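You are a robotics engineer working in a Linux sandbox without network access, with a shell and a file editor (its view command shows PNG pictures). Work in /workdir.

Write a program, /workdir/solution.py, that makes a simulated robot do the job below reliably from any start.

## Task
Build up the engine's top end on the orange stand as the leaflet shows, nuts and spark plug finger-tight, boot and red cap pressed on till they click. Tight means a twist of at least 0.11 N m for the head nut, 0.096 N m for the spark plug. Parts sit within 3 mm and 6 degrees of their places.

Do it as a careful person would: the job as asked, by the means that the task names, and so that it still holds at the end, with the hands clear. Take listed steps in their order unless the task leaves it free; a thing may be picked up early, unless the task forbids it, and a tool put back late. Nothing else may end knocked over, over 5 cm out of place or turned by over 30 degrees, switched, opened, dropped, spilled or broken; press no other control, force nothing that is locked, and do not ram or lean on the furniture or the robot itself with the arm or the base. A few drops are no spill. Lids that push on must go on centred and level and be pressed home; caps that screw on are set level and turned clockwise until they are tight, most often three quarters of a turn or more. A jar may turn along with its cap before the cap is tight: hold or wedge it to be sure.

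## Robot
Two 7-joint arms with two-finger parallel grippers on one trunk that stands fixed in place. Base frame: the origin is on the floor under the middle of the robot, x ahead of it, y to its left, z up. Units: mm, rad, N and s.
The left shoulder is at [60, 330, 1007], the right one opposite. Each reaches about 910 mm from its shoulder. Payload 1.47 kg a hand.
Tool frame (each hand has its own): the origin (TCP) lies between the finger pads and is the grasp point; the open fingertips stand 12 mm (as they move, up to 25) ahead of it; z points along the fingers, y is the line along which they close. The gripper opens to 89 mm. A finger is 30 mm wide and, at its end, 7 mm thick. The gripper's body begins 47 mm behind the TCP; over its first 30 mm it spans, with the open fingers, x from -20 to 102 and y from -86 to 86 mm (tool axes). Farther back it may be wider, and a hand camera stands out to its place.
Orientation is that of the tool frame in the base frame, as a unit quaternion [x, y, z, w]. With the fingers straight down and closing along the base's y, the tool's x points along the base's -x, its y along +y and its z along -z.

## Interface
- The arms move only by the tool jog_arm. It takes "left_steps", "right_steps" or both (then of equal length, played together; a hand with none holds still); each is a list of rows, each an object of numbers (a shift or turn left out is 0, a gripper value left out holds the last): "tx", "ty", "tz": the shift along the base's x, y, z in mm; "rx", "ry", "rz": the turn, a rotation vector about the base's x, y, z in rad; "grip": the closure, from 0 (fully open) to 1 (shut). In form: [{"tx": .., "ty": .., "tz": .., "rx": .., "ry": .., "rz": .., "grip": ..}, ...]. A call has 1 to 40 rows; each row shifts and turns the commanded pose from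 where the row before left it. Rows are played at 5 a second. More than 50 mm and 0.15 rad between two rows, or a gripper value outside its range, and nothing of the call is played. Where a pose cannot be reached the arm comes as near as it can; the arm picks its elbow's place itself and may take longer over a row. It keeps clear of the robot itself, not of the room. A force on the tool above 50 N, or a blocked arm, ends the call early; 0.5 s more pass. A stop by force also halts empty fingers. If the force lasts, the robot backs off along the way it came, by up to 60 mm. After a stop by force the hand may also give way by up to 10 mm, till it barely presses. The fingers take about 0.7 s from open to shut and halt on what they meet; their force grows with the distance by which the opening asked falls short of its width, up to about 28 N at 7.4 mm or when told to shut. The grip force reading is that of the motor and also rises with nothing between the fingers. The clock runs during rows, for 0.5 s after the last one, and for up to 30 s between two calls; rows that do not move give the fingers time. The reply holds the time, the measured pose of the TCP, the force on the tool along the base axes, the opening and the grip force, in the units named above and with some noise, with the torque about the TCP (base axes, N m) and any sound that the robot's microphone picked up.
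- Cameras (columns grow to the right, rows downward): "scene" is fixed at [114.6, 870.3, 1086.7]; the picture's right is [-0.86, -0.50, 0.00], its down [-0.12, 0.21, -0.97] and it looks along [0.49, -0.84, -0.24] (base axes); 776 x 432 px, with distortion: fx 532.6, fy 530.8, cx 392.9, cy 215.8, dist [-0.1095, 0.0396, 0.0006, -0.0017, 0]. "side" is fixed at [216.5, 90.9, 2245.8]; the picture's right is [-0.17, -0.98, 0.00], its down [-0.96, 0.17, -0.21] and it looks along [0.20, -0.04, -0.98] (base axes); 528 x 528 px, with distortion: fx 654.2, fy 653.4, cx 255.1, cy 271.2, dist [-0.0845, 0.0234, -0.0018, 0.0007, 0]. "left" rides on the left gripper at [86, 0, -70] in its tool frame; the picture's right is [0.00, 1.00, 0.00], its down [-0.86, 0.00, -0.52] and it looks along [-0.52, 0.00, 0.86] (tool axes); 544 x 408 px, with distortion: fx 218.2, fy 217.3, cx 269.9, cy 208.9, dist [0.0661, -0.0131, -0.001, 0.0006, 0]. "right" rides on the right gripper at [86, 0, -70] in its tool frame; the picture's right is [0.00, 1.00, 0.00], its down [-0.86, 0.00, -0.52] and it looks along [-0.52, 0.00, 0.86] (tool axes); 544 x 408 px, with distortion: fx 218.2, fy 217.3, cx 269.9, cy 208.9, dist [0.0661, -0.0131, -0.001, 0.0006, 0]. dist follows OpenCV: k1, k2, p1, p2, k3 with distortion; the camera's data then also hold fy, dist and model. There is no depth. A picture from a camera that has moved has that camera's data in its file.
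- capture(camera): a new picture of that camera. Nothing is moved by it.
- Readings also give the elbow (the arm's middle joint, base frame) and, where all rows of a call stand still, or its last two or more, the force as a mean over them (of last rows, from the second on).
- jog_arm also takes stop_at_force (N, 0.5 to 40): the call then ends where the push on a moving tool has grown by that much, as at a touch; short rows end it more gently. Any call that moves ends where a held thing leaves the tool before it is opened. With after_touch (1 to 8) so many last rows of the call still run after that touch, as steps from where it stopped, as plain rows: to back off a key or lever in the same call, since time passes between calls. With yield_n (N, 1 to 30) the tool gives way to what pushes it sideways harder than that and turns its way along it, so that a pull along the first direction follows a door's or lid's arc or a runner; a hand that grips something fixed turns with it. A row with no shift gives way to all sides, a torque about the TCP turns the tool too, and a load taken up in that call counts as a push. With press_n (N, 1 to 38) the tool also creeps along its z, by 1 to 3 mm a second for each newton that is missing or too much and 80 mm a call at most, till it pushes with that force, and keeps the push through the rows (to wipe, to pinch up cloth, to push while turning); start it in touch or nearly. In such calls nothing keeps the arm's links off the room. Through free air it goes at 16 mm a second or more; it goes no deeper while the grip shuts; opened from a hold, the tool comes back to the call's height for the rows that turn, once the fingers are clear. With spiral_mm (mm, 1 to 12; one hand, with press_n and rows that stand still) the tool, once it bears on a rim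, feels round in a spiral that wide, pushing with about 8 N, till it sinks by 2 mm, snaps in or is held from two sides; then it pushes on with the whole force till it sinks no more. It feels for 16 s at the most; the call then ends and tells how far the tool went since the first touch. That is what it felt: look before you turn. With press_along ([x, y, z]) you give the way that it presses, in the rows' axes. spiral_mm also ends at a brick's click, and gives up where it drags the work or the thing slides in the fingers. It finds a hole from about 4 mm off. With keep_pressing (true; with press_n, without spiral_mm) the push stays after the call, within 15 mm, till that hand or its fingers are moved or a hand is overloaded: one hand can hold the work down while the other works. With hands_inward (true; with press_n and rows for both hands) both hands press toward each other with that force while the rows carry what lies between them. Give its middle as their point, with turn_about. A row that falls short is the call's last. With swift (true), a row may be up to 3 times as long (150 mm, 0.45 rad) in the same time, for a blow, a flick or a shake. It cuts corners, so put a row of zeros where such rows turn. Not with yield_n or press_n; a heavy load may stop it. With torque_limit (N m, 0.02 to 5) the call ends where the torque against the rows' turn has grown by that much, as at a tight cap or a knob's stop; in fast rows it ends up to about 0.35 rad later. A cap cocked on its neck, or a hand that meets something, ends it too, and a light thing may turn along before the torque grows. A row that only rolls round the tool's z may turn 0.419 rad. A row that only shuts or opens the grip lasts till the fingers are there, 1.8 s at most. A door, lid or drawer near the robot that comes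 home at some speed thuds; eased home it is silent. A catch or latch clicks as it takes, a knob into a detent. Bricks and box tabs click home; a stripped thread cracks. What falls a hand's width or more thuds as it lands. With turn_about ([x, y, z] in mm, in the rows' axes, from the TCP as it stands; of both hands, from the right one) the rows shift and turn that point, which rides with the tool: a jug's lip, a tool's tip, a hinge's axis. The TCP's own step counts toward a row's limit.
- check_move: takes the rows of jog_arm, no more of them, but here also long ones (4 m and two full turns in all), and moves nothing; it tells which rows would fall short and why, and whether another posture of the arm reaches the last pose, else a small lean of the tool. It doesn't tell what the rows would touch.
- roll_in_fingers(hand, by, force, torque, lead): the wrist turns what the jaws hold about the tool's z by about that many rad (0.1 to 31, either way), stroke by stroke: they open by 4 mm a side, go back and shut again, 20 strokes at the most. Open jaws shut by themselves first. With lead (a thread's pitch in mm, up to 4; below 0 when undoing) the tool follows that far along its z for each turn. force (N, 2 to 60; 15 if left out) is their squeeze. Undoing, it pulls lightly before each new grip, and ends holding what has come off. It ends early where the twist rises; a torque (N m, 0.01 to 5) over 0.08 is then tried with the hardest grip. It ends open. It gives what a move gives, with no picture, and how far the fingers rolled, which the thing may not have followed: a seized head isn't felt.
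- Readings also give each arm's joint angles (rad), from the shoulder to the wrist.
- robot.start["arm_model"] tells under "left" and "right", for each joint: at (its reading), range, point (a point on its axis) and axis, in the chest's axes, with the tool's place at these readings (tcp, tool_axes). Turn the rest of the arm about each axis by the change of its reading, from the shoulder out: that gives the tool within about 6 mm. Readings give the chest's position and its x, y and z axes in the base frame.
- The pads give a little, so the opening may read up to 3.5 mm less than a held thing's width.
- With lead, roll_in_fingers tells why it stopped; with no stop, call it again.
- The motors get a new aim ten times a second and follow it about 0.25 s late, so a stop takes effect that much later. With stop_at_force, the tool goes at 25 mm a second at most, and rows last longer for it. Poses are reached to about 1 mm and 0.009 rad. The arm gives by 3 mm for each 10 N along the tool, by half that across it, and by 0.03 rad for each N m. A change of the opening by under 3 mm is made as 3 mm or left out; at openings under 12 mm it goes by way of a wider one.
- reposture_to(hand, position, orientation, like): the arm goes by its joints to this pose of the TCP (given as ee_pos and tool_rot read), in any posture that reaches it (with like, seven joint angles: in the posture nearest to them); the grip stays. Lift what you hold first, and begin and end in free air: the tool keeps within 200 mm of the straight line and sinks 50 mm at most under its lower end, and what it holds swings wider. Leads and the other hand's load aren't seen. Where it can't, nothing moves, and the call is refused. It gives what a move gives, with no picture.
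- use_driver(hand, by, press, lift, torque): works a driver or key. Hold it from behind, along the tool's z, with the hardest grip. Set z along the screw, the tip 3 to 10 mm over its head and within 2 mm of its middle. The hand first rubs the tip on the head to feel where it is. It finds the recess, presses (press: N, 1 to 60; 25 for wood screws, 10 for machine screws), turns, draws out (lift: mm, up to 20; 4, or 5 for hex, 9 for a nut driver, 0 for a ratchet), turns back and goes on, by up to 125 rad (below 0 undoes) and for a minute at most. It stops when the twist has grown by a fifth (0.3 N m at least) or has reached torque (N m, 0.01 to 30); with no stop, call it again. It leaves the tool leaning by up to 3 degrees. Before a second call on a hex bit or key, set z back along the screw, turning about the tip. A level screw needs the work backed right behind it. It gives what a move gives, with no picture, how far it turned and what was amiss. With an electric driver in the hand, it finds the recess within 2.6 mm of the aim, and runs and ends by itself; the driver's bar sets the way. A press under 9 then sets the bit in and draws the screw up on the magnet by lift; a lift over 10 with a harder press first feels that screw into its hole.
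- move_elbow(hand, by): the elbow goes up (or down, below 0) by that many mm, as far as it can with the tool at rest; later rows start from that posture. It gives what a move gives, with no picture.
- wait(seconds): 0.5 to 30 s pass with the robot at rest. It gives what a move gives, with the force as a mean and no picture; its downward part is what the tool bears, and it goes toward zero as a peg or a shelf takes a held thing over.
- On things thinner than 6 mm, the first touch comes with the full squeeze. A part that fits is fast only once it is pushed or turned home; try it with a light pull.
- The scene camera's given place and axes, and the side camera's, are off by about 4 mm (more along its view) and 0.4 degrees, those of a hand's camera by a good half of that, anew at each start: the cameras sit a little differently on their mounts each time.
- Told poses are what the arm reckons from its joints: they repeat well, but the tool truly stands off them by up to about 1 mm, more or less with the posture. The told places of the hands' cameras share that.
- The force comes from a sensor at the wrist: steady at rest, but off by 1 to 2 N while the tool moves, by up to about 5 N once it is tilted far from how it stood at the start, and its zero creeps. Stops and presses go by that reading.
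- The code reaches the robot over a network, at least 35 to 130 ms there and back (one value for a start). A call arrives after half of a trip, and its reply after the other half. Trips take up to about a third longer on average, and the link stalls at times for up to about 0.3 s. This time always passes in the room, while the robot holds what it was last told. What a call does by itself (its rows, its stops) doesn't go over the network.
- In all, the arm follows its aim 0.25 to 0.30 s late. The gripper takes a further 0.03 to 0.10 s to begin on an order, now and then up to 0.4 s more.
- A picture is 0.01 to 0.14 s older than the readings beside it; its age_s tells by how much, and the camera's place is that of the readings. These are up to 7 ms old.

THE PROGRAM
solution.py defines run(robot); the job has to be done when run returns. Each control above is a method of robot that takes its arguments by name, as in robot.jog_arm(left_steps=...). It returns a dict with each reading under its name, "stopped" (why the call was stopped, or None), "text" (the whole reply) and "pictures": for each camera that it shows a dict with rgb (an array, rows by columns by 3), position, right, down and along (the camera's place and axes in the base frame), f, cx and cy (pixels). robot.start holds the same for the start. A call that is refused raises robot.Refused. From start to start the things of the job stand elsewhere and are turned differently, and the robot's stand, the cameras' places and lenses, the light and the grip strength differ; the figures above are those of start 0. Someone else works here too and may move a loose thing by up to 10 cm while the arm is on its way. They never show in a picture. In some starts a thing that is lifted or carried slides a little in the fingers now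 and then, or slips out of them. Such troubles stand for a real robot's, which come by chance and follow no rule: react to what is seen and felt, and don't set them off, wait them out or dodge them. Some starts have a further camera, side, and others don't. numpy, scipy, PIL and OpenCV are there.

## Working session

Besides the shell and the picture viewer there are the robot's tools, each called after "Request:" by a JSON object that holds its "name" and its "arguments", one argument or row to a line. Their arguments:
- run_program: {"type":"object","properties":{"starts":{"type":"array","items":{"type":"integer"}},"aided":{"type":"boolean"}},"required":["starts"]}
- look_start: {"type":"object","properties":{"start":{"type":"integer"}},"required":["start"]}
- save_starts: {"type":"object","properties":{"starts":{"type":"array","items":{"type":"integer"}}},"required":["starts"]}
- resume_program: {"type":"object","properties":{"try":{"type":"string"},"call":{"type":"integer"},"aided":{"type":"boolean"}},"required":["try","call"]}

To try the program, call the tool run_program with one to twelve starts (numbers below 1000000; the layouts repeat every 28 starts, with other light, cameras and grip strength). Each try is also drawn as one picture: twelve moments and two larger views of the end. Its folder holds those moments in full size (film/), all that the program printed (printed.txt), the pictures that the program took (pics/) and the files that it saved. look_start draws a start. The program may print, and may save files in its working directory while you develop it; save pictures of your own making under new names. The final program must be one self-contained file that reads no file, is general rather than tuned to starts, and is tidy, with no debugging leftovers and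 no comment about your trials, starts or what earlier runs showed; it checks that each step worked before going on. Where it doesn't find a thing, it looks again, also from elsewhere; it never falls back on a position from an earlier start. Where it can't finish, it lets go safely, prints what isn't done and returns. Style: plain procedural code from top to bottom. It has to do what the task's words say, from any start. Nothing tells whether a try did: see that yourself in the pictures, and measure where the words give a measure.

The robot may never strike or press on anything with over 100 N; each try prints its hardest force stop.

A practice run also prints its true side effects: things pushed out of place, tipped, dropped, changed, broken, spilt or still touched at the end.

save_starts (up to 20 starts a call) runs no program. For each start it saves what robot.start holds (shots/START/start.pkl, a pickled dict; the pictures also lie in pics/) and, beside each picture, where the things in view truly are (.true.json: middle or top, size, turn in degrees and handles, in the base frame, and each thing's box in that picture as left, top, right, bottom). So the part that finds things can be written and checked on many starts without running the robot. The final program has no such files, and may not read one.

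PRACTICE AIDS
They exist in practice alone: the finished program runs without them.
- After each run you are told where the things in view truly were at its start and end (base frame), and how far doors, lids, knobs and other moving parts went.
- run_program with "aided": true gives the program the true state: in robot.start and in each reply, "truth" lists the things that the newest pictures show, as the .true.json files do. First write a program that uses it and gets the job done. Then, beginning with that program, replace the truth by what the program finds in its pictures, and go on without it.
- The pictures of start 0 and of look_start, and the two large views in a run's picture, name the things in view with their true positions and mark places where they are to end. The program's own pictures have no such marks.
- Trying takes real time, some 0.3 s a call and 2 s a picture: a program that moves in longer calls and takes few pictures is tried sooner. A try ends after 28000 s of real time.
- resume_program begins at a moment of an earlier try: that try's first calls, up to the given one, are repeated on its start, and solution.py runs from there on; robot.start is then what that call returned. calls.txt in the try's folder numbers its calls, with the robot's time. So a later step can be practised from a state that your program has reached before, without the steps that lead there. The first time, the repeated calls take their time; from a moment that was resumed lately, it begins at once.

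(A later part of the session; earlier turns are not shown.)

```bash
cd /workdir; cat src/h_look.py
```

```text
# ---------------------------------------------------------------- looking

def snapshot(job, hand):
    """A hand camera's picture, with the fingers as they stand in it."""
    picture = call(job, "capture", camera=hand)["pictures"][hand]
    fingers = thing("fingers", tool_pose(job, hand), model(finger_solids(max(opening_of(job, hand), 4))))
    return {"hand": hand, "picture": picture, "own": [fingers]}


def view_of(job, shot):
    camera = job["cameras"][shot["hand"]]
    return make_view(shot["picture"], told_eye(shot["picture"]) @ camera["fix"], camera["cast"], shot["own"])


def look(job, hand):
    return view_of(job, snapshot(job, hand))


def stand_over(job, hand, place):
    """Brings a hand's camera to look straight down from a place, or from as near to it as is free."""
    shoulder = job["shoulders"][hand]
    place = np.r_[max(place[0], shoulder[0] + 330), place[1:]]
    rotation = turn("z", bearing(place - shoulder) / 2) @ turn("y", -31) @ DOWN
    pose = frame(place - rotation @ (86, 0, -70), rotation)
    travel(job, hand, clear_over(job, hand, pose, OPEN, 30), OPEN)


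def look_down(job, hand, place):
    stand_over(job, hand, place)
    return snapshot(job, hand)


def calibrate(job, hand, shots):
    """Learns how a hand's camera truly sits and what cast it has, from pictures with open fingers."""
    pictures = [shot["picture"] for shot in shots]
    told = np.linalg.inv(shots[0]["own"][0]["pose"]) @ told_eye(pictures[0])
    job["cameras"][hand] = {"fix": np.linalg.inv(told) @ true_mount(pictures, told, 88.8),
                            "cast": np.median([colour_cast(picture["rgb"]) for picture in pictures], axis=0)}


def find_stand(job):
    """Finds the engine on its stand, and with it the bench's height, from high up."""
    for hand, offset in (("left", (540, -240, 125)), ("right", (540, 240, 125)),
                         ("left", (470, 0, 150)), ("right", (470, 0, 150))):
        shot = look_down(job, hand, job["shoulders"][hand] + offset)
        job["cameras"].setdefault(hand, {"fix": np.eye(4), "cast": colour_cast(shot["picture"]["rgb"])})
        view = view_of(job, shot)
        low = np.round(view["eye"][:2, 3]) - (280, 400)
        for bench in job["bench"] + np.array([0, -20, 20, -40, 40]):
            pose, score = find_engine(MODELS["engine"], [view], bench, low, low + (680, 800))
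            if score > 0.5:
                return frame(pose[:3, 3], turn("z", bearing(pose[:3, 0]))), shot
    raise Failed("the engine's stand can't be found")


def sight_engine(job, views, anchor=(0, 0, STUD_TOP), shape=None):
    """Brings the engine's pose up to date, so that it is truest at the anchor. False if it has gone from there."""
    engine, load = job["engine"], job["load"]
    others = neighbours(job["parts"], engine["pose"][:3, 3])
    if load:
        others.append(dict(load, pose=tool_pose(job, load["hand"]) @ load["pose"]))
    pose, score, in_sight = fit(shape or engine["model"], engine["pose"], views, [4, 4, 0.3, 0.1, 0.1, 3], others)
    glimpse = load and load["kind"] == "boot"  # the hand then hides all but the plug, which tells no distance
    if score > 0.3 and (not glimpse or np.linalg.norm((pose - engine["pose"])[:2, 3]) > 3):
        rotation = turn("z", bearing(pose[:3, 0]))
        engine["pose"] = frame(np.r_[(carry(pose, anchor) - rotation @ anchor)[:2], job["bench"]], rotation)
    return score > 0.3 or bool(load and in_sight < 0.1)


def find_engine_again(job):
    """Looks for the engine from above with a free hand, for it may have been moved."""
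    engine, views = job["engine"], []
    hands = [hand for hand in HANDS if not job["load"] or hand != job["load"]["hand"]]
    for hand, offset in itertools.product(hands, ((-70, 0, 370), (-30, 90, 350), (-30, -90, 350))):
        views.append(view_of(job, look_down(job, hand, engine["pose"][:3, 3] + offset)))
        if fit(engine["model"], engine["pose"], views, [1, 1, 0.3, 0.1, 0.1, 1])[1] > 0.4:
            return
        pose, score = find_engine(engine["model"], views, job["bench"], job["low"], job["high"])
        if score > 0.4:
            engine["pose"] = standing(pose[:3, 3], job["bench"], bearing(pose[:3, 0]))
            return
    raise Missed("the engine's stand can't be found")


def in_frame(view, pose):
    """A view with all its poses given in the frame of a pose."""
    back = np.linalg.inv(pose)
    return dict(view, eye=back @ view["eye"], own=[dict(part, pose=back @ part["pose"]) for part in view["own"]])


def sweep(job, offset=(0, 0, 0)):
    """Pictures of the whole work place, by each hand of its side."""
    shots = []
    for hand, side in (("left", 1), ("right", -1)):
        spots = [(15, 0, 300), (20, 170, 265), (20, 370, 265), (-190, 370, 265), (-190, 170, 265), (-170, 0, 300)]
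        for spot in spots if hand == "left" else spots[1:-1]:
            with contextlib.suppress(Missed):
                shots.append(look_down(job, hand, job["centre"] + np.multiply(spot, (1, side, 1)) + offset))
    return shots


def lacking(job, kind):
    """How many parts of a kind are still to be fitted but haven't been found."""
    return sum(task["kind"] == kind for task in job["to do"]) - sum(item["kind"] == kind for item in job["parts"])


def find_parts(job, views):
    """Finds anew all the parts that are still to be fitted. What near looks have shown at a place counts more."""
    def beside(item, others, within):
        return [other for other in others
                if other["kind"] == item["kind"] and np.linalg.norm(middle_of(other) - middle_of(item)) < within]

    def doubts(item):
        return len(beside(item, job["mistakes"], 10))

    confirmed, job["parts"] = [item for item in job["parts"] if item.get("confirmed")], []
    without_plate = dict(job["engine"], model=model(job["engine"]["model"]["solids"][1:]))
    for engine, kind in itertools.product((job["engine"], without_plate), WANTED):
        wanted = lacking(job, kind)
        found = detect(job, kind, views, job["parts"] + [engine], wanted + 3) if wanted else []
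        for item in sorted((item for item in found if doubts(item) < 2), key=doubts)[:wanted]:
            same = [other for other in beside(item, confirmed, 5)
                    if abs(other["pose"][:3, 2] @ item["pose"][:3, 2]) > 0.95 and kind in LYING_RADIUS]
            job["parts"].append(same[0] if same else dict(item, views=views_of(views, middle_of(item), 3)))


def search(job, views=()):
    """Looks over the work place, from other places each time, until every part that is needed is found."""
    views = list(views)
    for _ in job["offsets"]:
        if views and not any(lacking(job, kind) for kind in WANTED):
            return
        job["offsets"] = np.roll(job["offsets"], -1, axis=0)
        views += [view_of(job, shot) for shot in sweep(job, job["offsets"][-1])]
        find_parts(job, views)


def feel_board(job):
    """How much higher a board is than it was seen, by touch."""
    options = [(hand, frame(place + UP * (fingertip(20) + 18), turn("z", bearing(place - shoulder)) @ DOWN))
               for place in free_places(job, everything(job), 30, 30) for hand, shoulder in job["shoulders"].items()]
    if not options:
        return 0.0
    hand, pose = min(options, key=lambda way: awkwardness(job, way[0], way[1][None], 30)[0] + way[1][1, 3] / 1000)
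    travel(job, hand, pose, 20)
    touched = feel_down(job, hand, 36, 4)
    error = height_of(job, hand) - fingertip(opening_of(job, hand)) - job["bench"] - BOARD
    move(job, hand, shifted(pose, 15 * UP), 0.5)
    return error if touched else 0.0


def map_bench(job, views, engine):
    """Finds the boards, the parts and what else is on the bench, with the engine at this pose."""
    job.update(engine=thing("engine", standing(engine[:3, 3], engine[2, 3], bearing(engine[:3, 0]))), bench=engine[2, 3])
    job["boards"] = find_boards(views, job["engine"], job["low"], job["high"])
    job["floor"] = free_space(job, job["boards"])["bare"]
    find_parts(job, views)
    job["clutter"] = find_clutter(job, views, job["parts"] + [job["engine"]])


def survey(job):
    """Finds everything on the bench. The bench's height is taken from the engine at first, then felt."""
    pose, overview = find_stand(job)
    job.update(engine=thing("engine", pose), centre=pose[:3, 3], bench=pose[2, 3],
               low=np.round(pose[:2, 3]) - (400, 620), high=np.round(pose[:2, 3]) + (360, 620))
    shots = sweep(job)
    for hand in HANDS:
        calibrate(job, hand, [shot for shot in shots if shot["hand"] == hand])
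    views = [view_of(job, shot) for shot in shots + [overview]]
    pose = max((fit(MODELS["engine"], shifted(pose, UP * higher), views, [4, 4, 4, 0.05, 0.05, 3],
                    spans=(8, 6, 6, 4, 4, 3, 2, 2)) for higher in (0, -8, 8)), key=lambda result: result[1])[0]
    map_bench(job, views, pose)
    error = feel_board(job)
    views = [in_frame(view, frame(-UP * np.clip(error, -2.5, 2.5))) for view in views]
    map_bench(job, views, fit(MODELS["engine"], shifted(pose, UP * error), views, [4, 4, 0.01, 0.05, 0.05, 3])[0])
    search(job, views)


def end_for_end(shape, pose):
    return pose @ frame(2 * shape["middle"], DOWN)


def other_poses(job, item):
    """How else a part could lie where it was seen, with how far off each guess may be and how likely it is."""
    kind, pose, place = item["kind"], item["pose"], middle_of(item)
    free, flat = [3, 3, 3, 10, 10, 10], [3, 3, 0.05, 0.1, 0.1, 10]
    options = [(pose, free, 0.0)]
    if kind == "barrel":
        options += [(pose @ frame(rotation=turn("z", angle)), free, -0.01) for angle in (90, 180, 270)]
    if kind in SYMMETRY:
        return options + [(settled(job, kind, pose), flat, 0.05)]
    floors = {ground(job, place + 10 * heading(way)) for way in range(0, 360, 45)}
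    if kind == "cap" and len(floors) > 1:
        options += [(guess, free, 0.0) for guess in leaning(kind, place, job["bench"])]
    if abs(pose[2, 2]) > 0.8 or kind not in LYING_RADIUS:
        return options + [(standing(place, z + 8 * (kind == "washer" and pose[2, 3] > z + 4)), flat, 0.1) for z in floors]
    options.append((end_for_end(item["model"], pose), free, 0.0))
    return options + [(lying(kind, place, z, bearing(pose[:3, 2]) + turned), flat, 0.04)
                      for z in floors for turned in (0, 180)]


def look_again(job, hand, item):
    """Brings a part's pose up to date with a near picture. Ends the try if the part isn't there any more."""
    view, kind, shape = look(job, hand), item["kind"], item["model"]
    known = [other for other in job["parts"] + [job["engine"]] if other is not item]
    near, level = neighbours(known, middle_of(item)), [4, 4, 0.05, 0.1, 0.1, 8]
    score = fit(shape, item["pose"], [view], level, near)[1]
    if score < 0.5:
        fresh = detect(job, kind, [view], known, 1)
        if fresh and fresh[0]["rank"] > score + odds(job, kind, item["pose"], [view]) + 0.12:
            moved = np.linalg.norm(middle_of(fresh[0]) - middle_of(item)) > 6
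            item.update(fresh[0], views=[] if moved else item["views"])
            near = neighbours(known, middle_of(item))
        elif score < LEAST_SCORE * (0.6 if item.get("confirmed") else 1):
            job["parts"] = [other for other in job["parts"] if other is not item]
            job["mistakes"].append(item)
            raise Missed(f"the {kind} isn't where it was seen")
    item["views"] = item["views"][:2] + item["views"][2:][-1:] + [view]
    fits = [(fit(shape, guess, item["views"], spread, near, (4, 3, 2, 2)), bonus)
            for guess, spread, bonus in other_poses(job, item)]
    pose = max(((pose, score + bonus + odds(job, kind, pose, item["views"])) for (pose, score, _), bonus in fits),
               key=lambda option: option[1])[0]
    item["pose"], item["score"], _ = fit(shape, pose, [view], level, near, (4, 3, 2, 2))
    item["confirmed"] = True


def sight_load(job, view):
    """Corrects how the load sits in the fingers.

    One view tells little of a small thing's distance, so that is taken to have slid the way its weight pulls.
    """
    load = job["load"]
    shape, tool = load["model"], tool_pose(job, load["hand"])
    level = frame(tool[:3, 3], turn("z", bearing(tool[:3, 1]) - 90))
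    view, guess = in_frame(view, level), np.linalg.inv(level) @ tool @ load["pose"]
    if is_round(load["kind"]):
        firm, slid, spans = [0.3, 0.2, 0.3, 0.3, 1, 0.3], [0.3, 0.2, 3, 0.3, 8, 0.3], (4, 3, 2, 2)
    else:
        firm, slid, spans = [2, 2, 2, 3, 3, 2], [3, 2, 3, 3, 8, 2], (8, 6, 4, 3, 2, 2)
    if load["kind"] == "washer":
        slid[4] = 1.5
    options = [(fit(shape, guess, [view], firm, spans=spans), 0.12)]
    options += [(fit(shape, shifted(guess, -UP * by), [view], slid, spans=(8, 6, 4, 3, 2, 2)), 0.0) for by in (0, 4)]
    if load["kind"] in ("nut", "plug", "boot"):
        other_way = fit(shape, end_for_end(shape, guess), [view], slid, spans=spans)
        bore_up = load["kind"] == "nut" and bore_sign(view, other_way[0]) == 1
        options.append((other_way, 0.4 if bore_up else -0.15))
    (pose, score, _), bonus = max(options, key=lambda option: option[0][1] + option[1])
    if score + max(bonus, 0) > 0.35:
        load["pose"] = np.linalg.inv(tool) @ level @ pose


def dowel_shows(view, seat):
    """Whether a seated dowel's bright rim shows in front of its stud."""
    top = carry(seat, UP * 16)
    way = bearing(view["eye"][:3, 3] - top)
    arc = np.array([heading(way + angle) for angle in range(-40, 41, 10)])
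    tops = top + np.outer(np.arange(-1, 1.1, 0.5), heading(way))[:, None]
    outer, inner = (sample(view["shades"]["light"], pixels(view, tops + radius * arc)).mean(1) for radius in (5.1, 2.0))
    return (outer - inner).max() > 0.12


def seen_at(job, kind, seat, views):
    """The part that the views show at or near a seat, or None. All this is in the engine's frame."""
    if kind == "dowel":
        return thing(kind, seat) if dowel_shows(views[-1], seat) else None
    engine = dict(job["engine"], pose=np.eye(4))
    fits = [fit(MODELS[kind], shifted(seat, UP * higher), views, [1, 1, 3, 3, 3, 2], [engine], (4, 3, 2, 2))
            for higher in (0, 8)]
    pose, score, in_sight = max(fits, key=lambda result: result[1])
    return thing(kind, pose, score=score) if score > LEAST_SCORE and in_sight > 0.1 else None
```

```bash
cd /workdir; cat src/i_steps.py
```

```text
# ---------------------------------------------------------------- handling the parts

def approach(job, plan, goal):
    """Brings the hand over a part, looking at it from nearer each time. Returns the plan as it then stands."""
    item, height = plan["item"], 60
    for _ in range(6):
        hand, pose, opening = plan["hand"], plan["pose"], plan["opening"]
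        if height > 30:
            travel(job, hand, clear_over(job, hand, shifted(pose, UP * height), opening, 15), opening, [pose])
        else:
            above = shifted(pose, UP * height)
            move(job, hand, frame(np.r_[above[:2, 3], tool_pose(job, hand)[2, 3]], above[:3, :3]), 0.7)
            if feel_down(job, hand, tool_pose(job, hand)[2, 3] - above[2, 3], 5):
                move(job, hand, shifted(tool_pose(job, hand), UP * 20))
        look_again(job, hand, item)
        plan = best_plan(job, item, goal, [hand], pose) or best_plan(job, item, goal)
        if plan is None:
            raise Missed(f"the {item['kind']} can't be taken as it lies")
        near = (plan["hand"] == hand and apart(plan["pose"][:3, :3], pose[:3, :3]) < 18
                and np.linalg.norm((plan["pose"] - pose)[:2, 3]) < 16)
        if near and height < 60:
            return plan
        height = 24 if near else 60
    raise Missed(f"the {item['kind']} can't be made out")


def pick(job, plan, goal):
    """Takes a part and lifts it."""
    plan = approach(job, plan, goal)
    hand, item, pose, width = plan["hand"], plan["item"], plan["pose"], plan["width"]
    way = unit(UP - pose[2, 1] * pose[:3, 1])
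    item.update(views=[], tries=item.get("tries", 0) + 1)
    if abs(opening_of(job, hand) - plan["opening"]) > 2:
        play(job, hand, [closure(plan["opening"])])
    settle(job, hand, shifted(pose, 22 * way), 0.5 if width > 80 else 0.9)
    touched = feel_down(job, hand, (tool_pose(job, hand) - pose)[:3, 3] @ way + 4 * plan["touching"], 4, way)
    if touched and height_of(job, hand) - pose[2, 3] > 3 + fingertip(opening_of(job, hand)) - fingertip(width):
        move(job, hand, shifted(pose, 40 * way), 0.4)
        raise Missed(f"the fingers met something beside the {item['kind']}")
    if plan["touching"] and not touched:
        move(job, hand, pose, 0.1)
    taken = tool_pose(job, hand)
    hold = frame((np.linalg.inv(taken) @ pose)[:3, 3] * [1, 0, 1]) @ np.linalg.inv(pose) @ levelled(item)
    asked = width - 5 if plan["touching"] else width - 7 if width > 80 else 0
    play(job, hand, [row(-2.5 * way), row()] * bool(touched and plan["touching"]) + [closure(asked)])
    if not max(asked + 2.5, width - (11 if item["kind"] in CLICKING else 7)) < opening_of(job, hand) < width + 3:
        play(job, hand, [closure(plan["opening"])] + [row(10 * way)] * 4)
        raise Missed(f"the fingers didn't get hold of the {item['kind']}")
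    job["parts"] = [other for other in job["parts"] if other is not item]
    job["load"] = dict(thing(item["kind"], hold), hand=hand, width=width, asked=asked, rested=item["pose"],
                       taken=taken, tries=item["tries"])
    play(job, hand, [row(8 * way)] * 2 + [row(15 * UP)] * 2)


def release_pose(job, goal):
    """The tool's best pose for bringing its load to one of the goal's targets."""
    load = job["load"]
    pose = best_release(job, free_space(job, everything(job)), load["hand"], np.linalg.inv(load["pose"])[None],
                        np.array([load["width"]]), np.zeros(1), goal, slack=2)[2]
    if pose is None:
        raise Missed(f"the {load['kind']} can't be put down as it is held")
    return pose


def let_go(job, rise):
    """Opens the fingers a little and lifts them off the load. Returns where that was let go."""
    load, job["load"] = job["load"], None
    hand = load["hand"]
    pose = tool_pose(job, hand) @ load["pose"]
    count = int(rise // 12) + 1
    play(job, hand, [closure(load["width"] + 7), row(), row(4 * UP)] + [row(rise / count * UP)] * count)
    return pose


def lay_down(job, goal=None):
    """Lays the load down at a goal. With none, it goes back where it was taken, unless that was on the engine."""
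    load = job["load"]
    if goal is None and load["rested"][2, 3] < job["bench"] + 40:
        pose = load["taken"]
    else:
        pose = release_pose(job, goal or goal_aside(job, dict(load, pose=load["rested"])))
    travel(job, load["hand"], shifted(pose, 25 * UP), onward=[pose])
    settle(job, load["hand"], shifted(pose, 20 * UP), 0.9)
    feel_down(job, load["hand"], 21, 3)
    target = pose @ load["pose"]
    let_go(job, 35)
    job["parts"].append(dict(thing(load["kind"], target), views=[], tries=0 if goal else load["tries"]))


def set_aside(job, item, onward=None):
    """Moves a part to where it is out of the way and easy to take."""
    plan, goal = plan_aside(job, item, onward)
    if plan is None:
        return False
    pick(job, plan, goal)
    lay_down(job, goal)
    return True


def drag(job, item):
    """Drags a part under the fingertips to where it can be taken. False if there is no such way."""
    plan = plan_drag(job, item)
    if plan is None:
        return False
    hand, opening, pose, target = plan
    travel(job, hand, clear_over(job, hand, shifted(pose, 50 * UP), opening, 15), opening, [pose])
    planned = dict(item)
    look_again(job, hand, item)
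    if np.linalg.norm(middle_of(item) - middle_of(planned)) > 4:
        return True
    settle(job, hand, shifted(pose, middle_of(item) - middle_of(planned) + 15 * UP), 0.9)
    feel_down(job, hand, 19, 3)
    way = [dragged(planned, target, share) @ tool_pose(job, hand) for share in np.linspace(0, 1, 5)]
    play(job, hand, rows_along(way, 0.15), press_n=6, press_along=[0, 0, -1])
    play(job, hand, [row(5 * UP)] + [row(15 * UP)] * 3)
    item.update(pose=target, views=[], tries=0, reviewed=False)
    look_again(job, hand, item)
    return True


def line_up(job, task):
    """Brings the load just over its place, by sight. Returns the tool's pose at the seat and where to let go."""
    load, over = job["load"], UP * (task["entry"] + 8)
    hand, pose = load["hand"], release_pose(job, goal_of(job, task))
    for attempt in range(3):
        travel(job, hand, shifted(pose, over), onward=[pose])
        view = look(job, hand)
        sight_load(job, view)
        if (pose @ load["pose"])[2, 2] < 0 and task["kind"] != "dowel":
            raise Missed(f"the {task['kind']} is upside down")
        if not sight_engine(job, [view], task["seat"][:3, 3] + UP * task["entry"]) and attempt == 0:
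            find_engine_again(job)
            pose = release_pose(job, goal_of(job, task))
            continue
        poses = alike(task["kind"], job["engine"]["pose"] @ task["seat"], 1) @ np.linalg.inv(load["pose"])
        before, pose = pose, poses[apart(poses[:, :3, :3], pose[:3, :3]).argmin()]
        if np.linalg.norm((pose - before)[:3, 3]) < 5 and apart(pose[:3, :3], before[:3, :3]) < 4:
            break
    settle(job, hand, shifted(pose, over - 2 * UP))
    space = free_space(job, everything(job))
    room = headroom(space, pose[None], min(load["width"] + 6, OPEN), load["width"], slack=2)[0][0]
    return pose, float(np.clip(-room, 0, task["drop"]))


def feel_round(job, hand, press):
    """Feels for the hole under the load and pushes it in. Returns the reply."""
    return call(job, "jog_arm", **{hand + "_steps": [row()] * 3}, press_n=press, spiral_mm=3, press_along=[0, 0, -1])


def lower(job, task, seat_z, drop):
    """Lowers the load toward its seat, feeling round where it bears on a rim. Tells whether it got there."""
    hand, kind = job["load"]["hand"], task["kind"]
    loose = kind in ("dowel", "washer") or drop > 8.2
    level = seat_z + (drop if loose else min(drop, 5))
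    for _ in range(8):
        before = height_of(job, hand)
        feel_down(job, hand, before - (level if loose else seat_z - 3), 2 if kind == "washer" else 4)
        if height_of(job, hand) < level + 2:
            return True
        if before - height_of(job, hand) < 1.5:
            before = height_of(job, hand)
            in_hole = task["press"] and feel_round(job, hand, task["press"])["stopped"]
            sunk = before - height_of(job, hand)
            if height_of(job, hand) < level + (4 if in_hole and sunk < 1 else 2):
                return True
            if sunk < 1:
                return False
    return False


def push_on(job, task, seat_z):
    """Pushes the held cap or boot onto its place. Tells whether it is on, clicked home or not."""
    hand = job["load"]["hand"]
    job["clicked"] = False
    feel_down(job, hand, height_of(job, hand) - seat_z - 1, 4)
    for press in (task["press"], 35):
        if not job["clicked"]:
            feel_round(job, hand, press)
    return job["clicked"] or height_of(job, hand) < seat_z + 5


def press_home(job, task):
    """Presses the cap or the boot with the shut fingers till it clicks."""
    hand = job["turner"]
    top = carry(job["engine"]["pose"] @ task["seat"], UP * 2 * MODELS[task["kind"]]["middle"][2])
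    pose = frame(top + UP * (fingertip(4) + 15), turn("z", bearing(top - job["shoulders"][hand])) @ DOWN)
    travel(job, hand, pose, 4)
    feel_down(job, hand, 17, 4)
    play(job, hand, [row()] * 8, press_n=35)
    move(job, hand, shifted(pose, 10 * UP), 0.4)
    if not job["clicked"]:
        print(f"the {task['kind']} was pressed, but no click was heard")


def put(job, task):
    """Brings the load into its place on the engine and lets go of it."""
    hand = job["load"]["hand"]
    for _ in range(3):
        pose, drop = line_up(job, task)
        if push_on(job, task, pose[2, 3]) if task["kind"] in CLICKING else lower(job, task, pose[2, 3], drop):
            let_go(job, min(pose[2, 3] + task["entry"] + 35 - height_of(job, hand), 70))
            return hand
        now = tool_pose(job, hand)
        move(job, hand, shifted(now, UP * (pose[2, 3] + task["entry"] + 8 - now[2, 3])), 0.3)
    raise Missed(f"the {task['kind']} doesn't go into its place")


def check_seat(job, hand, task, seat):
    """Looks whether a part sits at a seat (a pose in the engine's frame); else it is a loose part again."""
    kind, engine, views, found = task["kind"], job["engine"], [], None
    shape = with_part(engine["model"], kind, seat)
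    for roll in (None, -60, 60):
        if roll is not None:
            place = (engine["pose"] @ seat)[:3, 3]
            over = frame(place, turn("z", bearing(place - job["shoulders"][hand]) + roll) @ DOWN)
            over[2, 3] = job["bench"] + max(STUD_TOP, seat[2, 3] + 2 * MODELS[kind]["middle"][2]) + 35
            travel(job, hand, clear_over(job, hand, over, opening_of(job, hand), 15))
        view = look(job, hand)
        sight_engine(job, [view], seat[:3, 3], shape)
        views.append(in_frame(view, engine["pose"]))
        found = seen_at(job, kind, seat, views)
        if found and np.linalg.norm((found["pose"] - seat)[:3, 3]) < 2.5 and found["pose"][2, 2] > 0.994:
            return
        if found and kind == "washer" and np.linalg.norm((found["pose"] - seat)[:2, 3]) < 3:
            return  # it is round its stud, and the nut takes it down
    if found:
        job["parts"].append(dict(found, pose=engine["pose"] @ found["pose"], views=[]))
    raise Missed(f"the {kind} isn't seen in its place")


def stroke(job, hand, opening):
    """Takes a new grip and turns clockwise. Returns the angle (rad) and the twist (N m); None if nothing is there."""
    back = 2.65 - (1 if hand == "left" else -1) * job["now"][hand + "_joint angles"][6]
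    count = int(abs(back) // 0.415) + 1
    play(job, hand, [closure(opening)] + [row(spin=UP * back / count)] * count + [row(), closure(0)])
    if opening_of(job, hand) < 9:
        return None
    start, twists = job["now"][hand + "_joint angles"][6], [0.0]
    if play(job, hand, [row(spin=UP * -0.415)] * 13, torque_limit=0.12):
        for count in (3, 1, 1, 1, 1):
            play(job, hand, [row(spin=UP * -0.05)] * count)
            twists.append(job["now"][hand + "_moment"][2])
            if twists[-1] > 0.18:
                break
    return abs(job["now"][hand + "_joint angles"][6] - start), max(twists)


def screw_down(job, task):
    """Turns a nut or the plug clockwise with the fingers, stroke by stroke, until it is tight."""
    kind, hand, engine = task["kind"], job["turner"], job["engine"]
    opening, tips = 23 if kind == "nut" else 27, job["bench"] + HEAD_FOOT + HEAD + 4.2
    top = task["seat"] @ frame(UP * (2 * MODELS[kind]["middle"][2] + 6 + fingertip(opening)))
    rotation = turn("z", bearing((engine["pose"] @ top)[:3, 3] - job["shoulders"][hand]) + 40) @ DOWN
    for _ in range(3):
        hover = frame((engine["pose"] @ top)[:3, 3], rotation)
        travel(job, hand, hover, opening)
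        if not sight_engine(job, [look(job, hand)], task["seat"][:3, 3], with_part(engine["model"], kind, task["seat"])):
            find_engine_again(job)
        elif np.linalg.norm((engine["pose"] @ top - hover)[:3, 3]) < 6:
            break
    hover = frame((engine["pose"] @ top)[:3, 3], rotation)
    settle(job, hand, hover)
    feel_down(job, hand, height_of(job, hand) - fingertip(opening) - tips, 4)
    turned, twisted = 0.0, 0.0
    while turned < 65 and twisted < 0.14 and height_of(job, hand) < tips + fingertip(opening) + 5:
        result = stroke(job, hand, opening)
        if result is None:
            break
        turned, twisted = turned + max(result[0], 2), result[1]
    count = int((hover[2, 3] - tips - 20) // 10) + 1
    play(job, hand, [closure(opening), row()] + [row(10 * UP)] * count)
    if twisted < 0.14:
        check_seat(job, hand, task, task["seat"])
        job["parts"].append(dict(thing(kind, engine["pose"] @ task["seat"]), views=[]))
        raise Missed(f"the {kind} doesn't take the thread")
    if turned < 25:
        check_seat(job, hand, task, task["tight"])


def choose(job, task):
    """The plan for the easiest of the parts that a step could use, or None."""
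    goal, plans = goal_of(job, task), []
    usable = [item for item in job["parts"] if item["kind"] == task["kind"] and item.get("tries", 0) < 3]
    for item in sorted(usable, key=lambda item: -item["score"]):
        plans += [plan for plan in [best_plan(job, item, goal)] if plan]
        if plans and plans[-1]["cost"] < 3:
            break
    return min(plans, key=lambda plan: plan["cost"] + plan["item"].get("tries", 0), default=None)


def make_room(job, task):
    """Does something about parts that can't be fitted as they lie. False if there is nothing to be done.

    It lays one of them aside, looks at one from near, lays a neighbour aside or drags one away.
    """
    stuck = [item for item in job["parts"] if item["kind"] == task["kind"]]
    if any(set_aside(job, item, goal_of(job, task)) for item in stuck if item.get("tries", 0) < 4):
        return True
    for item in stuck:
        if not item.get("reviewed"):
            item["reviewed"] = True
            hand = min(HANDS, key=lambda hand: np.linalg.norm(job["shoulders"][hand] - middle_of(item)))
            stand_over(job, hand, middle_of(item) + (-25, 0, 150))
            look_again(job, hand, item)
            return True
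    for item in stuck:
        for other in neighbours(job["parts"], middle_of(item), 75):
            in_way = other["kind"] not in (item["kind"], "washer") and not can_take(job, item, everything(job, item))
            if in_way and can_take(job, item, [one for one in everything(job, item) if one is not other]):
                if set_aside(job, other):
                    return True
    for item in stuck:
        item["tries"] = 0
    return any(drag(job, item) for item in stuck)


def do_step(job, task):
    """Fits one part, trying again where a try goes wrong."""
    for attempt in range(20):
        try:
            if job["load"]:
                lay_down(job)
            if attempt in (8, 15) or not any(item["kind"] == task["kind"] for item in job["parts"]):
                search(job)
            if not any(item["kind"] == task["kind"] for item in job["parts"]):
                raise Failed(f"no {task['kind']} can be found")
            plan = choose(job, task)
            if plan is None:
                if not make_room(job, task):
                    search(job)
                continue
            pick(job, plan, goal_of(job, task))
            hand = put(job, task)
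            if task["kind"] in CLICKING and not job["clicked"]:
                hand = job["turner"]
                press_home(job, task)
            if task["kind"] in ("nut", "plug"):
                screw_down(job, task)
            else:
                check_seat(job, hand, task, task["seat"])
            job["engine"]["model"] = with_part(job["engine"]["model"], task["kind"], task["tight"])
            return
        except Missed as reason:
            print(f"{reason}; trying again")
    raise Failed(f"the {task['kind']} couldn't be fitted")


def slide_stand(job, shift):
    """Draws the stand nearer by the engine's piston."""
    engine, options = job["engine"], []
    for hand, angle, (lean, z) in itertools.product(HANDS, range(0, 360, 90), ((0, 118), (10, 120), (20, 130))):
        pose = engine["pose"] @ frame(UP * z, turn("z", angle) @ turn("y", -lean) @ DOWN)
        options.append((awkwardness(job, hand, pose[None], 198 - z)[0] + lean / 15, hand, pose, 198 - z))
    _, hand, pose, over = min(options, key=lambda option: option[0])
    travel(job, hand, shifted(pose, UP * over), 62)
    before = engine["pose"]
    if not sight_engine(job, [look(job, hand)], (0, 0, 117)):
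        find_engine_again(job)
        return
    pose = engine["pose"] @ np.linalg.inv(before) @ pose
    settle(job, hand, shifted(pose, UP * over))
    feel_down(job, hand, over, 6)
    play(job, hand, [closure(0)])
    start = tool_pose(job, hand)
    if start[2, 3] < pose[2, 3] + 6 and 42 < opening_of(job, hand) < 52:
        move(job, hand, shifted(start, shift + 4 * unit(shift)), 0.2)
        engine["pose"] = shifted(engine["pose"], (tool_pose(job, hand) - start)[:3, 3] * LEVEL)
        move(job, hand, shifted(tool_pose(job, hand), -3 * unit(shift)))
    play(job, hand, [closure(62), row()] + [row(UP * over / 6)] * 6)
    sight_engine(job, [look(job, hand)])


def in_the_way(job, shift):
    """The parts that the stand would run into, or that would lie too near the built engine to be taken."""
    engine, shape = job["engine"], job["engine"]["model"]
    for task in STEPS:
        shape = with_part(shape, task["kind"], task["tight"])
    built = thing("engine", shifted(engine["pose"], shift), shape)
    return [item for item in neighbours(job["parts"], built["pose"][:3, 3], 150 + np.linalg.norm(shift))
            if shift.any() and highest_within(free_space(job, [item]), swept_plate(engine, shift)) > job["bench"] + 1
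            or is_round(item["kind"]) and not can_take(job, item, job["boards"] + [built])]


def bring_in_reach(job):
    """Makes sure that one hand can stand straight over every stud, as it must to turn the nuts."""
    for _ in range(8):
        job["turner"], shift = best_slide(job)
        shift *= np.linalg.norm(shift) >= 8
        try:
            if any(set_aside(job, item) for item in in_the_way(job, shift)):
                continue
            if not shift.any():
                return
            slide_stand(job, shift)
        except Missed as reason:
            print(f"{reason}; trying again")
            if job["load"]:
                lay_down(job)


def finish(job):
    """Lays down what is still held and takes both hands clear."""
    try:
        if job["load"]:
            lay_down(job)
        for hand in HANDS:
            park(job, hand)
    except (Missed, job["robot"].Refused) as reason:
        print(f"the hands can't be taken clear: {reason}")


def run(robot):
    chest = np.array(robot.start["chest position"], float)
    job = {"robot": robot, "now": dict(robot.start), "load": None, "clicked": False, "cameras": {}, "to do": list(STEPS),
           "shoulders": {"left": chest + (60, 330, 0), "right": chest + (60, -330, 0)},
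           "banned": {hand: [] for hand in HANDS}, "mistakes": [],
           "offsets": np.array([(60, 60, 40), (-50, -70, 60), (0, 110, 90)]),
           "bench": chest[2] - 267, "low": np.array([0.0, -700.0]), "high": np.array([1000.0, 700.0]),
           "engine": None, "boards": [], "clutter": [], "parts": []}
    try:
        survey(job)
        bring_in_reach(job)
        while job["to do"]:
            do_step(job, job["to do"][0])
            print(f"fitted: {job['to do'].pop(0)['kind']}")
    except (Failed, Missed, robot.Refused) as reason:
        print(f"stopped: {reason}")
        print("not done: " + ", ".join(task["kind"] for task in job["to do"]))
    finish(job)
```

```bash
cd /workdir; ls dev runs tmp | head -150; cat build.py; cat dev/hooks.py; cat dev/fast.py; cat dev/t_plug.py; cat tmp/ed.py; cat tmp/lg
```

```text
dev:
fast.py
hooks.py
n.py
survey.py
t_flush.py
t_plug.py
upto.py
x0.py
x1.py

runs:
003_start1
004_start0
005_start0
006_start0
006_start23
006_start3
006_start5
006_start6
006_start8
007_start0
007_start28
007_start56
008_start0
008_start28
008_start56
008_start84
009_start0
009_start28
009_start56
010_start0
011_start0
012_start0
012_start1
012_start10
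012_start11
012_start2
012_start3
012_start4
012_start5
012_start6
012_start7
012_start8
012_start9
013_start0
014_start12
015_start0
015_start1
015_start10
015_start11
015_start2
015_start3
015_start4
015_start5
015_start6
015_start7
015_start8
015_start9
016_start0
016_start2
016_start4
016_start6
017_start0
017_start2
017_start4
017_start8
018_start4
018_start9
019_start13
019_start14
019_start15
019_start16
019_start17
019_start18
019_start19
019_start20
019_start21
019_start22
019_start23
019_start24
020_start12
020_start25
020_start26
020_start27
021_start13
021_start22
021_start24
021_start9
022_start29
022_start34
022_start41
022_start47
023_start31
023_start33
023_start38
023_start39
023_start45
023_start50
023_start53
023_start54
024_start51
024_start55
024_start57
024_start59
024_start61
024_start66
024_start67
024_start82

tmp:
a.png
args
b.png
ba.py
c1.py
c2.py
c3.py
c5.py
c6.py
cal.pkl
crop.py
d1.py
d2.py
e1.py
e10.py
e11.py
e12.py
e13.py
e14.py
e15.py
e16.py
e17.py
e2.py
e3.py
e4.py
e5.py
e6.py
e7.py
e8.py
e9.py
ed.py
f1.py
f2.py
f3.py
f4.py
geo.py
h.txt
l1.py
l2.py
import sys,glob
s=''.join(open(f).read() for f in sorted(glob.glob('/workdir/src/[a-z]_*.py')))
if len(sys.argv)>1: s+=open('/workdir/dev/hooks.py').read()+''.join(open('/workdir/dev/%s.py'%m).read() for m in sys.argv[1:] if m!='log')
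compile(s,'solution.py','exec');open('/workdir/solution.py','w').write(s);print(len(s.split('\n')),'lines')

# ======== DEV ========
import pickle as _pk, time as _time, traceback as _tb
np.set_printoptions(precision=1, suppress=True, linewidth=220)
_LOG = open('log.txt', 'a', buffering=1); _S = {'n': 0, 'depth': 0, 'looks': 0, 'truth': {}, 'T0': _time.time()}
_NAMES = {'barrel': 'cylinder barrel', 'head': 'cylinder head', 'nut': 'head nut', 'washer': 'copper washer', 'dowel': 'hollow dowel', 'plug': 'spark plug', 'boot': 'plug boot', 'cap': 'filler cap', 'engine': 'crankcase'}
def _log(*a): print(' ' * _S['depth'], *a, file=_LOG)
_print = print
def print(*a, **k):
    if not k: _print('##', *a, file=_LOG)
    if k or not a[0].startswith('fitted'): _print(*a, **k)
def _slim(x):
    if isinstance(x, dict): return {k: _slim(v) for k, v in x.items() if k not in ('robot', 'pictures', 'views', 'arm_model', 'shades')} if 'solids' not in x else x
    if isinstance(x, list): return [_slim(v) for v in x]
    return x
def _true(kind, place):
    c = [t for t in _S['truth'].get('now', []) if t['name'] == _NAMES.get(kind, kind)]
    if not c: return ''
    t = min(c, key=lambda t: np.linalg.norm(t['centre'] - place)); return 'T%s y%d t%d' % (np.array(t['centre']), t['yaw'], t['tilt'])
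def _pose(p): return '%s az%.1f tilt%.1f' % (p[:3, 3], bearing(p[:3, 2] if abs(p[2, 2]) < .8 else p[:3, 0]), np.degrees(np.arccos(np.clip(p[2, 2], -1, 1))))
_call = call
def call(job, control, **a):
    r = _call(job, control, **a); _S['job'] = job
    if 'truth' in r: _S['truth']['now'] = r['truth']
    h = a.get('hand') or a.get('camera') or ('left' if 'left_steps' in a else 'right'); n = job['now']
    if control != 'capture':
        x = ' | '.join(l for l in r['text'].split('\n') if not l.startswith(('left_', 'right_', 'time', 'chest', 'left joints', 'right joints', 'truth'))).split('; the commanded')[0]
        p = tool_pose(job, h)
        _log('.%.0f %s %s%d' % (n['time'], h[0], control[0], len(a.get(h + '_steps', ''))), p[:3, 3], 'ln%.0f tw%.0f' % (np.degrees(np.arccos(np.clip(-p[2, 2], -1, 1))), twist(job['shoulders'][h], p)), 'F', n[h + '_ft_force'], 'Mz', n[h + '_moment'][2], 'op', n[h + '_opening'], 'J', np.array(n[h + '_joint angles'][4:]), x.replace('the force on the tool changed by as much as was asked', 'FORCE')[:200])
    return r
_snapshot = snapshot
def snapshot(job, hand):
    s = _snapshot(job, hand); _S['looks'] += 1
    st = _tb.extract_stack(); why = [f.name for f in st if f.name in ('sweep', 'find_stand', 'look_again', 'line_up', 'check_seat', 'slide_stand', 'screw_down')]
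    pic = dict(s['picture'], rgb=cv2.imencode('.png', s['picture']['rgb'])[1])
    _pk.dump(dict(shot=dict(s, picture=pic), job=_slim(job), why=why, truth=_S['truth'].get('now'), item=_slim(_S.get('item'))), open('look%03d.pkl' % _S['looks'], 'wb'))
    _log('look', _S['looks'], why[-1:])
    return s
def _wrap(name, before=None, after=None):
    f = globals()[name]
    def g(*a, **k):
        if before: before(*a, **k)
        _S['depth'] += 1
        try: r = f(*a, **k)
        finally: _S['depth'] -= 1
        if after: after(r, *a, **k)
        return r
    globals()[name] = g
_fit = fit
def fit(*a, **k):
    r = _fit(*a, **k); _S.setdefault('fits', []).append(r); del _S['fits'][:-4]; return r
def _parts(job):
    for it in job['parts']: _log('  ', it['kind'], '%.2f' % it['score'], middle_of(it), _pose(it['pose']).split('] ')[1])
_wrap('survey', None, lambda r, job: (_log('SURVEY', _pose(job['engine']['pose']), job['now']['time']), _parts(job), _pk.dump(_slim(job), open('world.pkl', 'wb'))))
_wrap('search', lambda job, v=(): _log('search', {k: lacking(job, k) for k in WANTED if lacking(job, k)}))
_wrap('do_step', lambda job, t: (_log('STEP', len(STEPS) - len(job['to do']), t['kind'], 't', job['now']['time'], 'real %.0f' % (_time.time() - _S['T0'])), _pk.dump(_slim(job), open('step%02d.pkl' % (len(STEPS) - len(job['to do'])), 'wb'))))
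_wrap('look_again', lambda job, h, it: (_S.update(item=it), _S.update(was=middle_of(it))), lambda r, job, h, it: _log('again', it['kind'], '%.2f' % it['score'], middle_of(it), _pose(it['pose']).split('] ')[1], 'd', middle_of(it) - _S['was'], _true(it['kind'], middle_of(it))))
_wrap('best_plan', None, lambda r, job, it, *a: _log('plan', it['kind'], r and '%s c%.1f %s op%.0f w%.0f' % (r['hand'], r['cost'], r['pose'][:3, 3], r['opening'], r['width'])))
_wrap('sight_load', lambda job, v: _S.update(was=job['load']['pose']), lambda r, job, v: _log('load', '/'.join('%.2f' % f[1] for f in _S['fits'][-3:]), 'd', carry(job['load']['pose'], job['load']['model']['middle']) - carry(_S['was'], job['load']['model']['middle']), 'a%.1f' % apart(job['load']['pose'][:3, :3], _S['was'][:3, :3]), carry(tool_pose(job, job['load']['hand']) @ job['load']['pose'], job['load']['model']['middle']), _true(job['load']['kind'], tool_pose(job, job['load']['hand'])[:3, 3])))
_wrap('sight_engine', None, lambda r, job, *a: _log('engine %.2f %.2f' % _S['fits'][-1][1:], _pose(job['engine']['pose']), 'raw', _pose(_S['fits'][-1][0])))
_wrap('seen_at', None, lambda r, job, k, seat, v: _log('seen', k, ['%.2f/%.2f' % f[1:] for f in _S['fits'][-2:]], r and '%s %s' % ((r['pose'] - seat)[:3, 3], _pose(r['pose']).split('] ')[1]), _true(k, (job['engine']['pose'] @ seat)[:3, 3])))
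_wrap('lower', lambda job, t, z, d: _log('lower to %.1f drop %.1f' % (z, d)), lambda r, *a: _log('lowered', r))
_wrap('push_on', lambda job, t, z: _log('lower to %.1f' % z), lambda r, *a: _log('lowered', r))
_wrap('falls_short', None, lambda r, job, h, p: r and _log('SHORT', job['robot'].check_move(**{h + '_steps': rows_along(p, 3.0)[:40]})['text'][:230], _pose(p[-1])))
_wrap('feel_board', None, lambda r, job: _log('board error %.1f' % r, job['bench']))
_wrap('stroke', None, lambda r, *a: _log('stroke', r and np.array(r) * [1, 100]))
for _n in ('untangle', 'make_room', 'set_aside', 'slide_stand', 'screw_down', 'lay_down', 'press_home', 'drag'): _wrap(_n, lambda *a, _n=_n: _log(_n.upper()))
_screw = screw_down
def screw_down(job, task):
    if task['kind'] == 'plug': _screw(job, task)
for _t in STEPS:
    if _t['kind'] == 'nut': _t['tight'] = _t['seat']
BARREL_TOP = DECK + BARREL
HEAD_FOOT = BARREL_TOP
STEPS = [step("barrel", (0, 0), DECK, STUD_TOP, 8), step("head", (0, 0), HEAD_FOOT, STUD_TOP, 8),
         step("plug", (0, 0), HEAD_FOOT + 20.2, HEAD_FOOT + HEAD, 4, tight=HEAD_FOOT + 14.7),
         step("boot", (0, 0), HEAD_FOOT + 45.7, HEAD_FOOT + 74.7, 25)]
_ALL = {k: v[0] for k, v in WANTED.items()}
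def lacking(job, kind):
    n = sum(t["kind"] == kind for t in job["to do"]) if kind in ('barrel', 'head', 'plug', 'boot') else _ALL[kind]
    return n - sum(item["kind"] == kind for item in job["parts"])
import glob
def rep(a,b,n=1):
    F=[f for f in sorted(glob.glob('/workdir/src/*.py'))+['/workdir/dev/hooks.py'] if a in open(f).read()]
    assert len(F)==1 and open(F[0]).read().count(a)==n,(F,a[:70],[open(f).read().count(a) for f in F])
    s=open(F[0]).read();open(F[0],'w').write(s.replace(a,b))
def fn(name,new):
    "replace a whole top-level function"
    import re
    for f in sorted(glob.glob('/workdir/src/*.py')):
        s=open(f).read();m=re.search(r'^def %s\(.*?(?=\n\n\n\S|\n\n# ---|\n*\Z)'%name,s,re.S|re.M)
        if m:
            open(f,'w').write(s[:m.start()]+new.strip('\n')+s[m.end():] if new.strip() else s[:m.start()]+s[m.end():].lstrip('\n'));return
    raise KeyError(name)
#!/bin/bash
# lg RUN [from-pattern] [to-pattern]: compact log
sed -n "/${2:-SURVEY}/,/${3:-ZZZZ}/p" /workdir/runs/$1/log.txt | awk '/^ *lower to/{L=1} /^ *lowered/{L=0} /^ *look [0-9]/{k=$2;next} /^    [a-z ]+ [01]\.[0-9][0-9] \[/{next} /^ *\.[0-9]/{if(!L && $0!~/stopped|heard/)next} /^ *plan/{if($0!~/None/)next} /^ *engine/{if($2>0.55)next} /^ *(again|load|seen)/{$1="#"k" "$1} {print}' | sed -E 's/ J \[[^]]*\]//; s/ +/ /g; s/stopped in row ([0-9]+) \((left|right) hand\)/@\1/; s/the (left|right) tool went since the first touch:/went/; s/it sank and bears again, or is held from two sides/SANK/; s/\[ /[/g; s/ \]/]/g' | cut -c1-${W:-170}
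```

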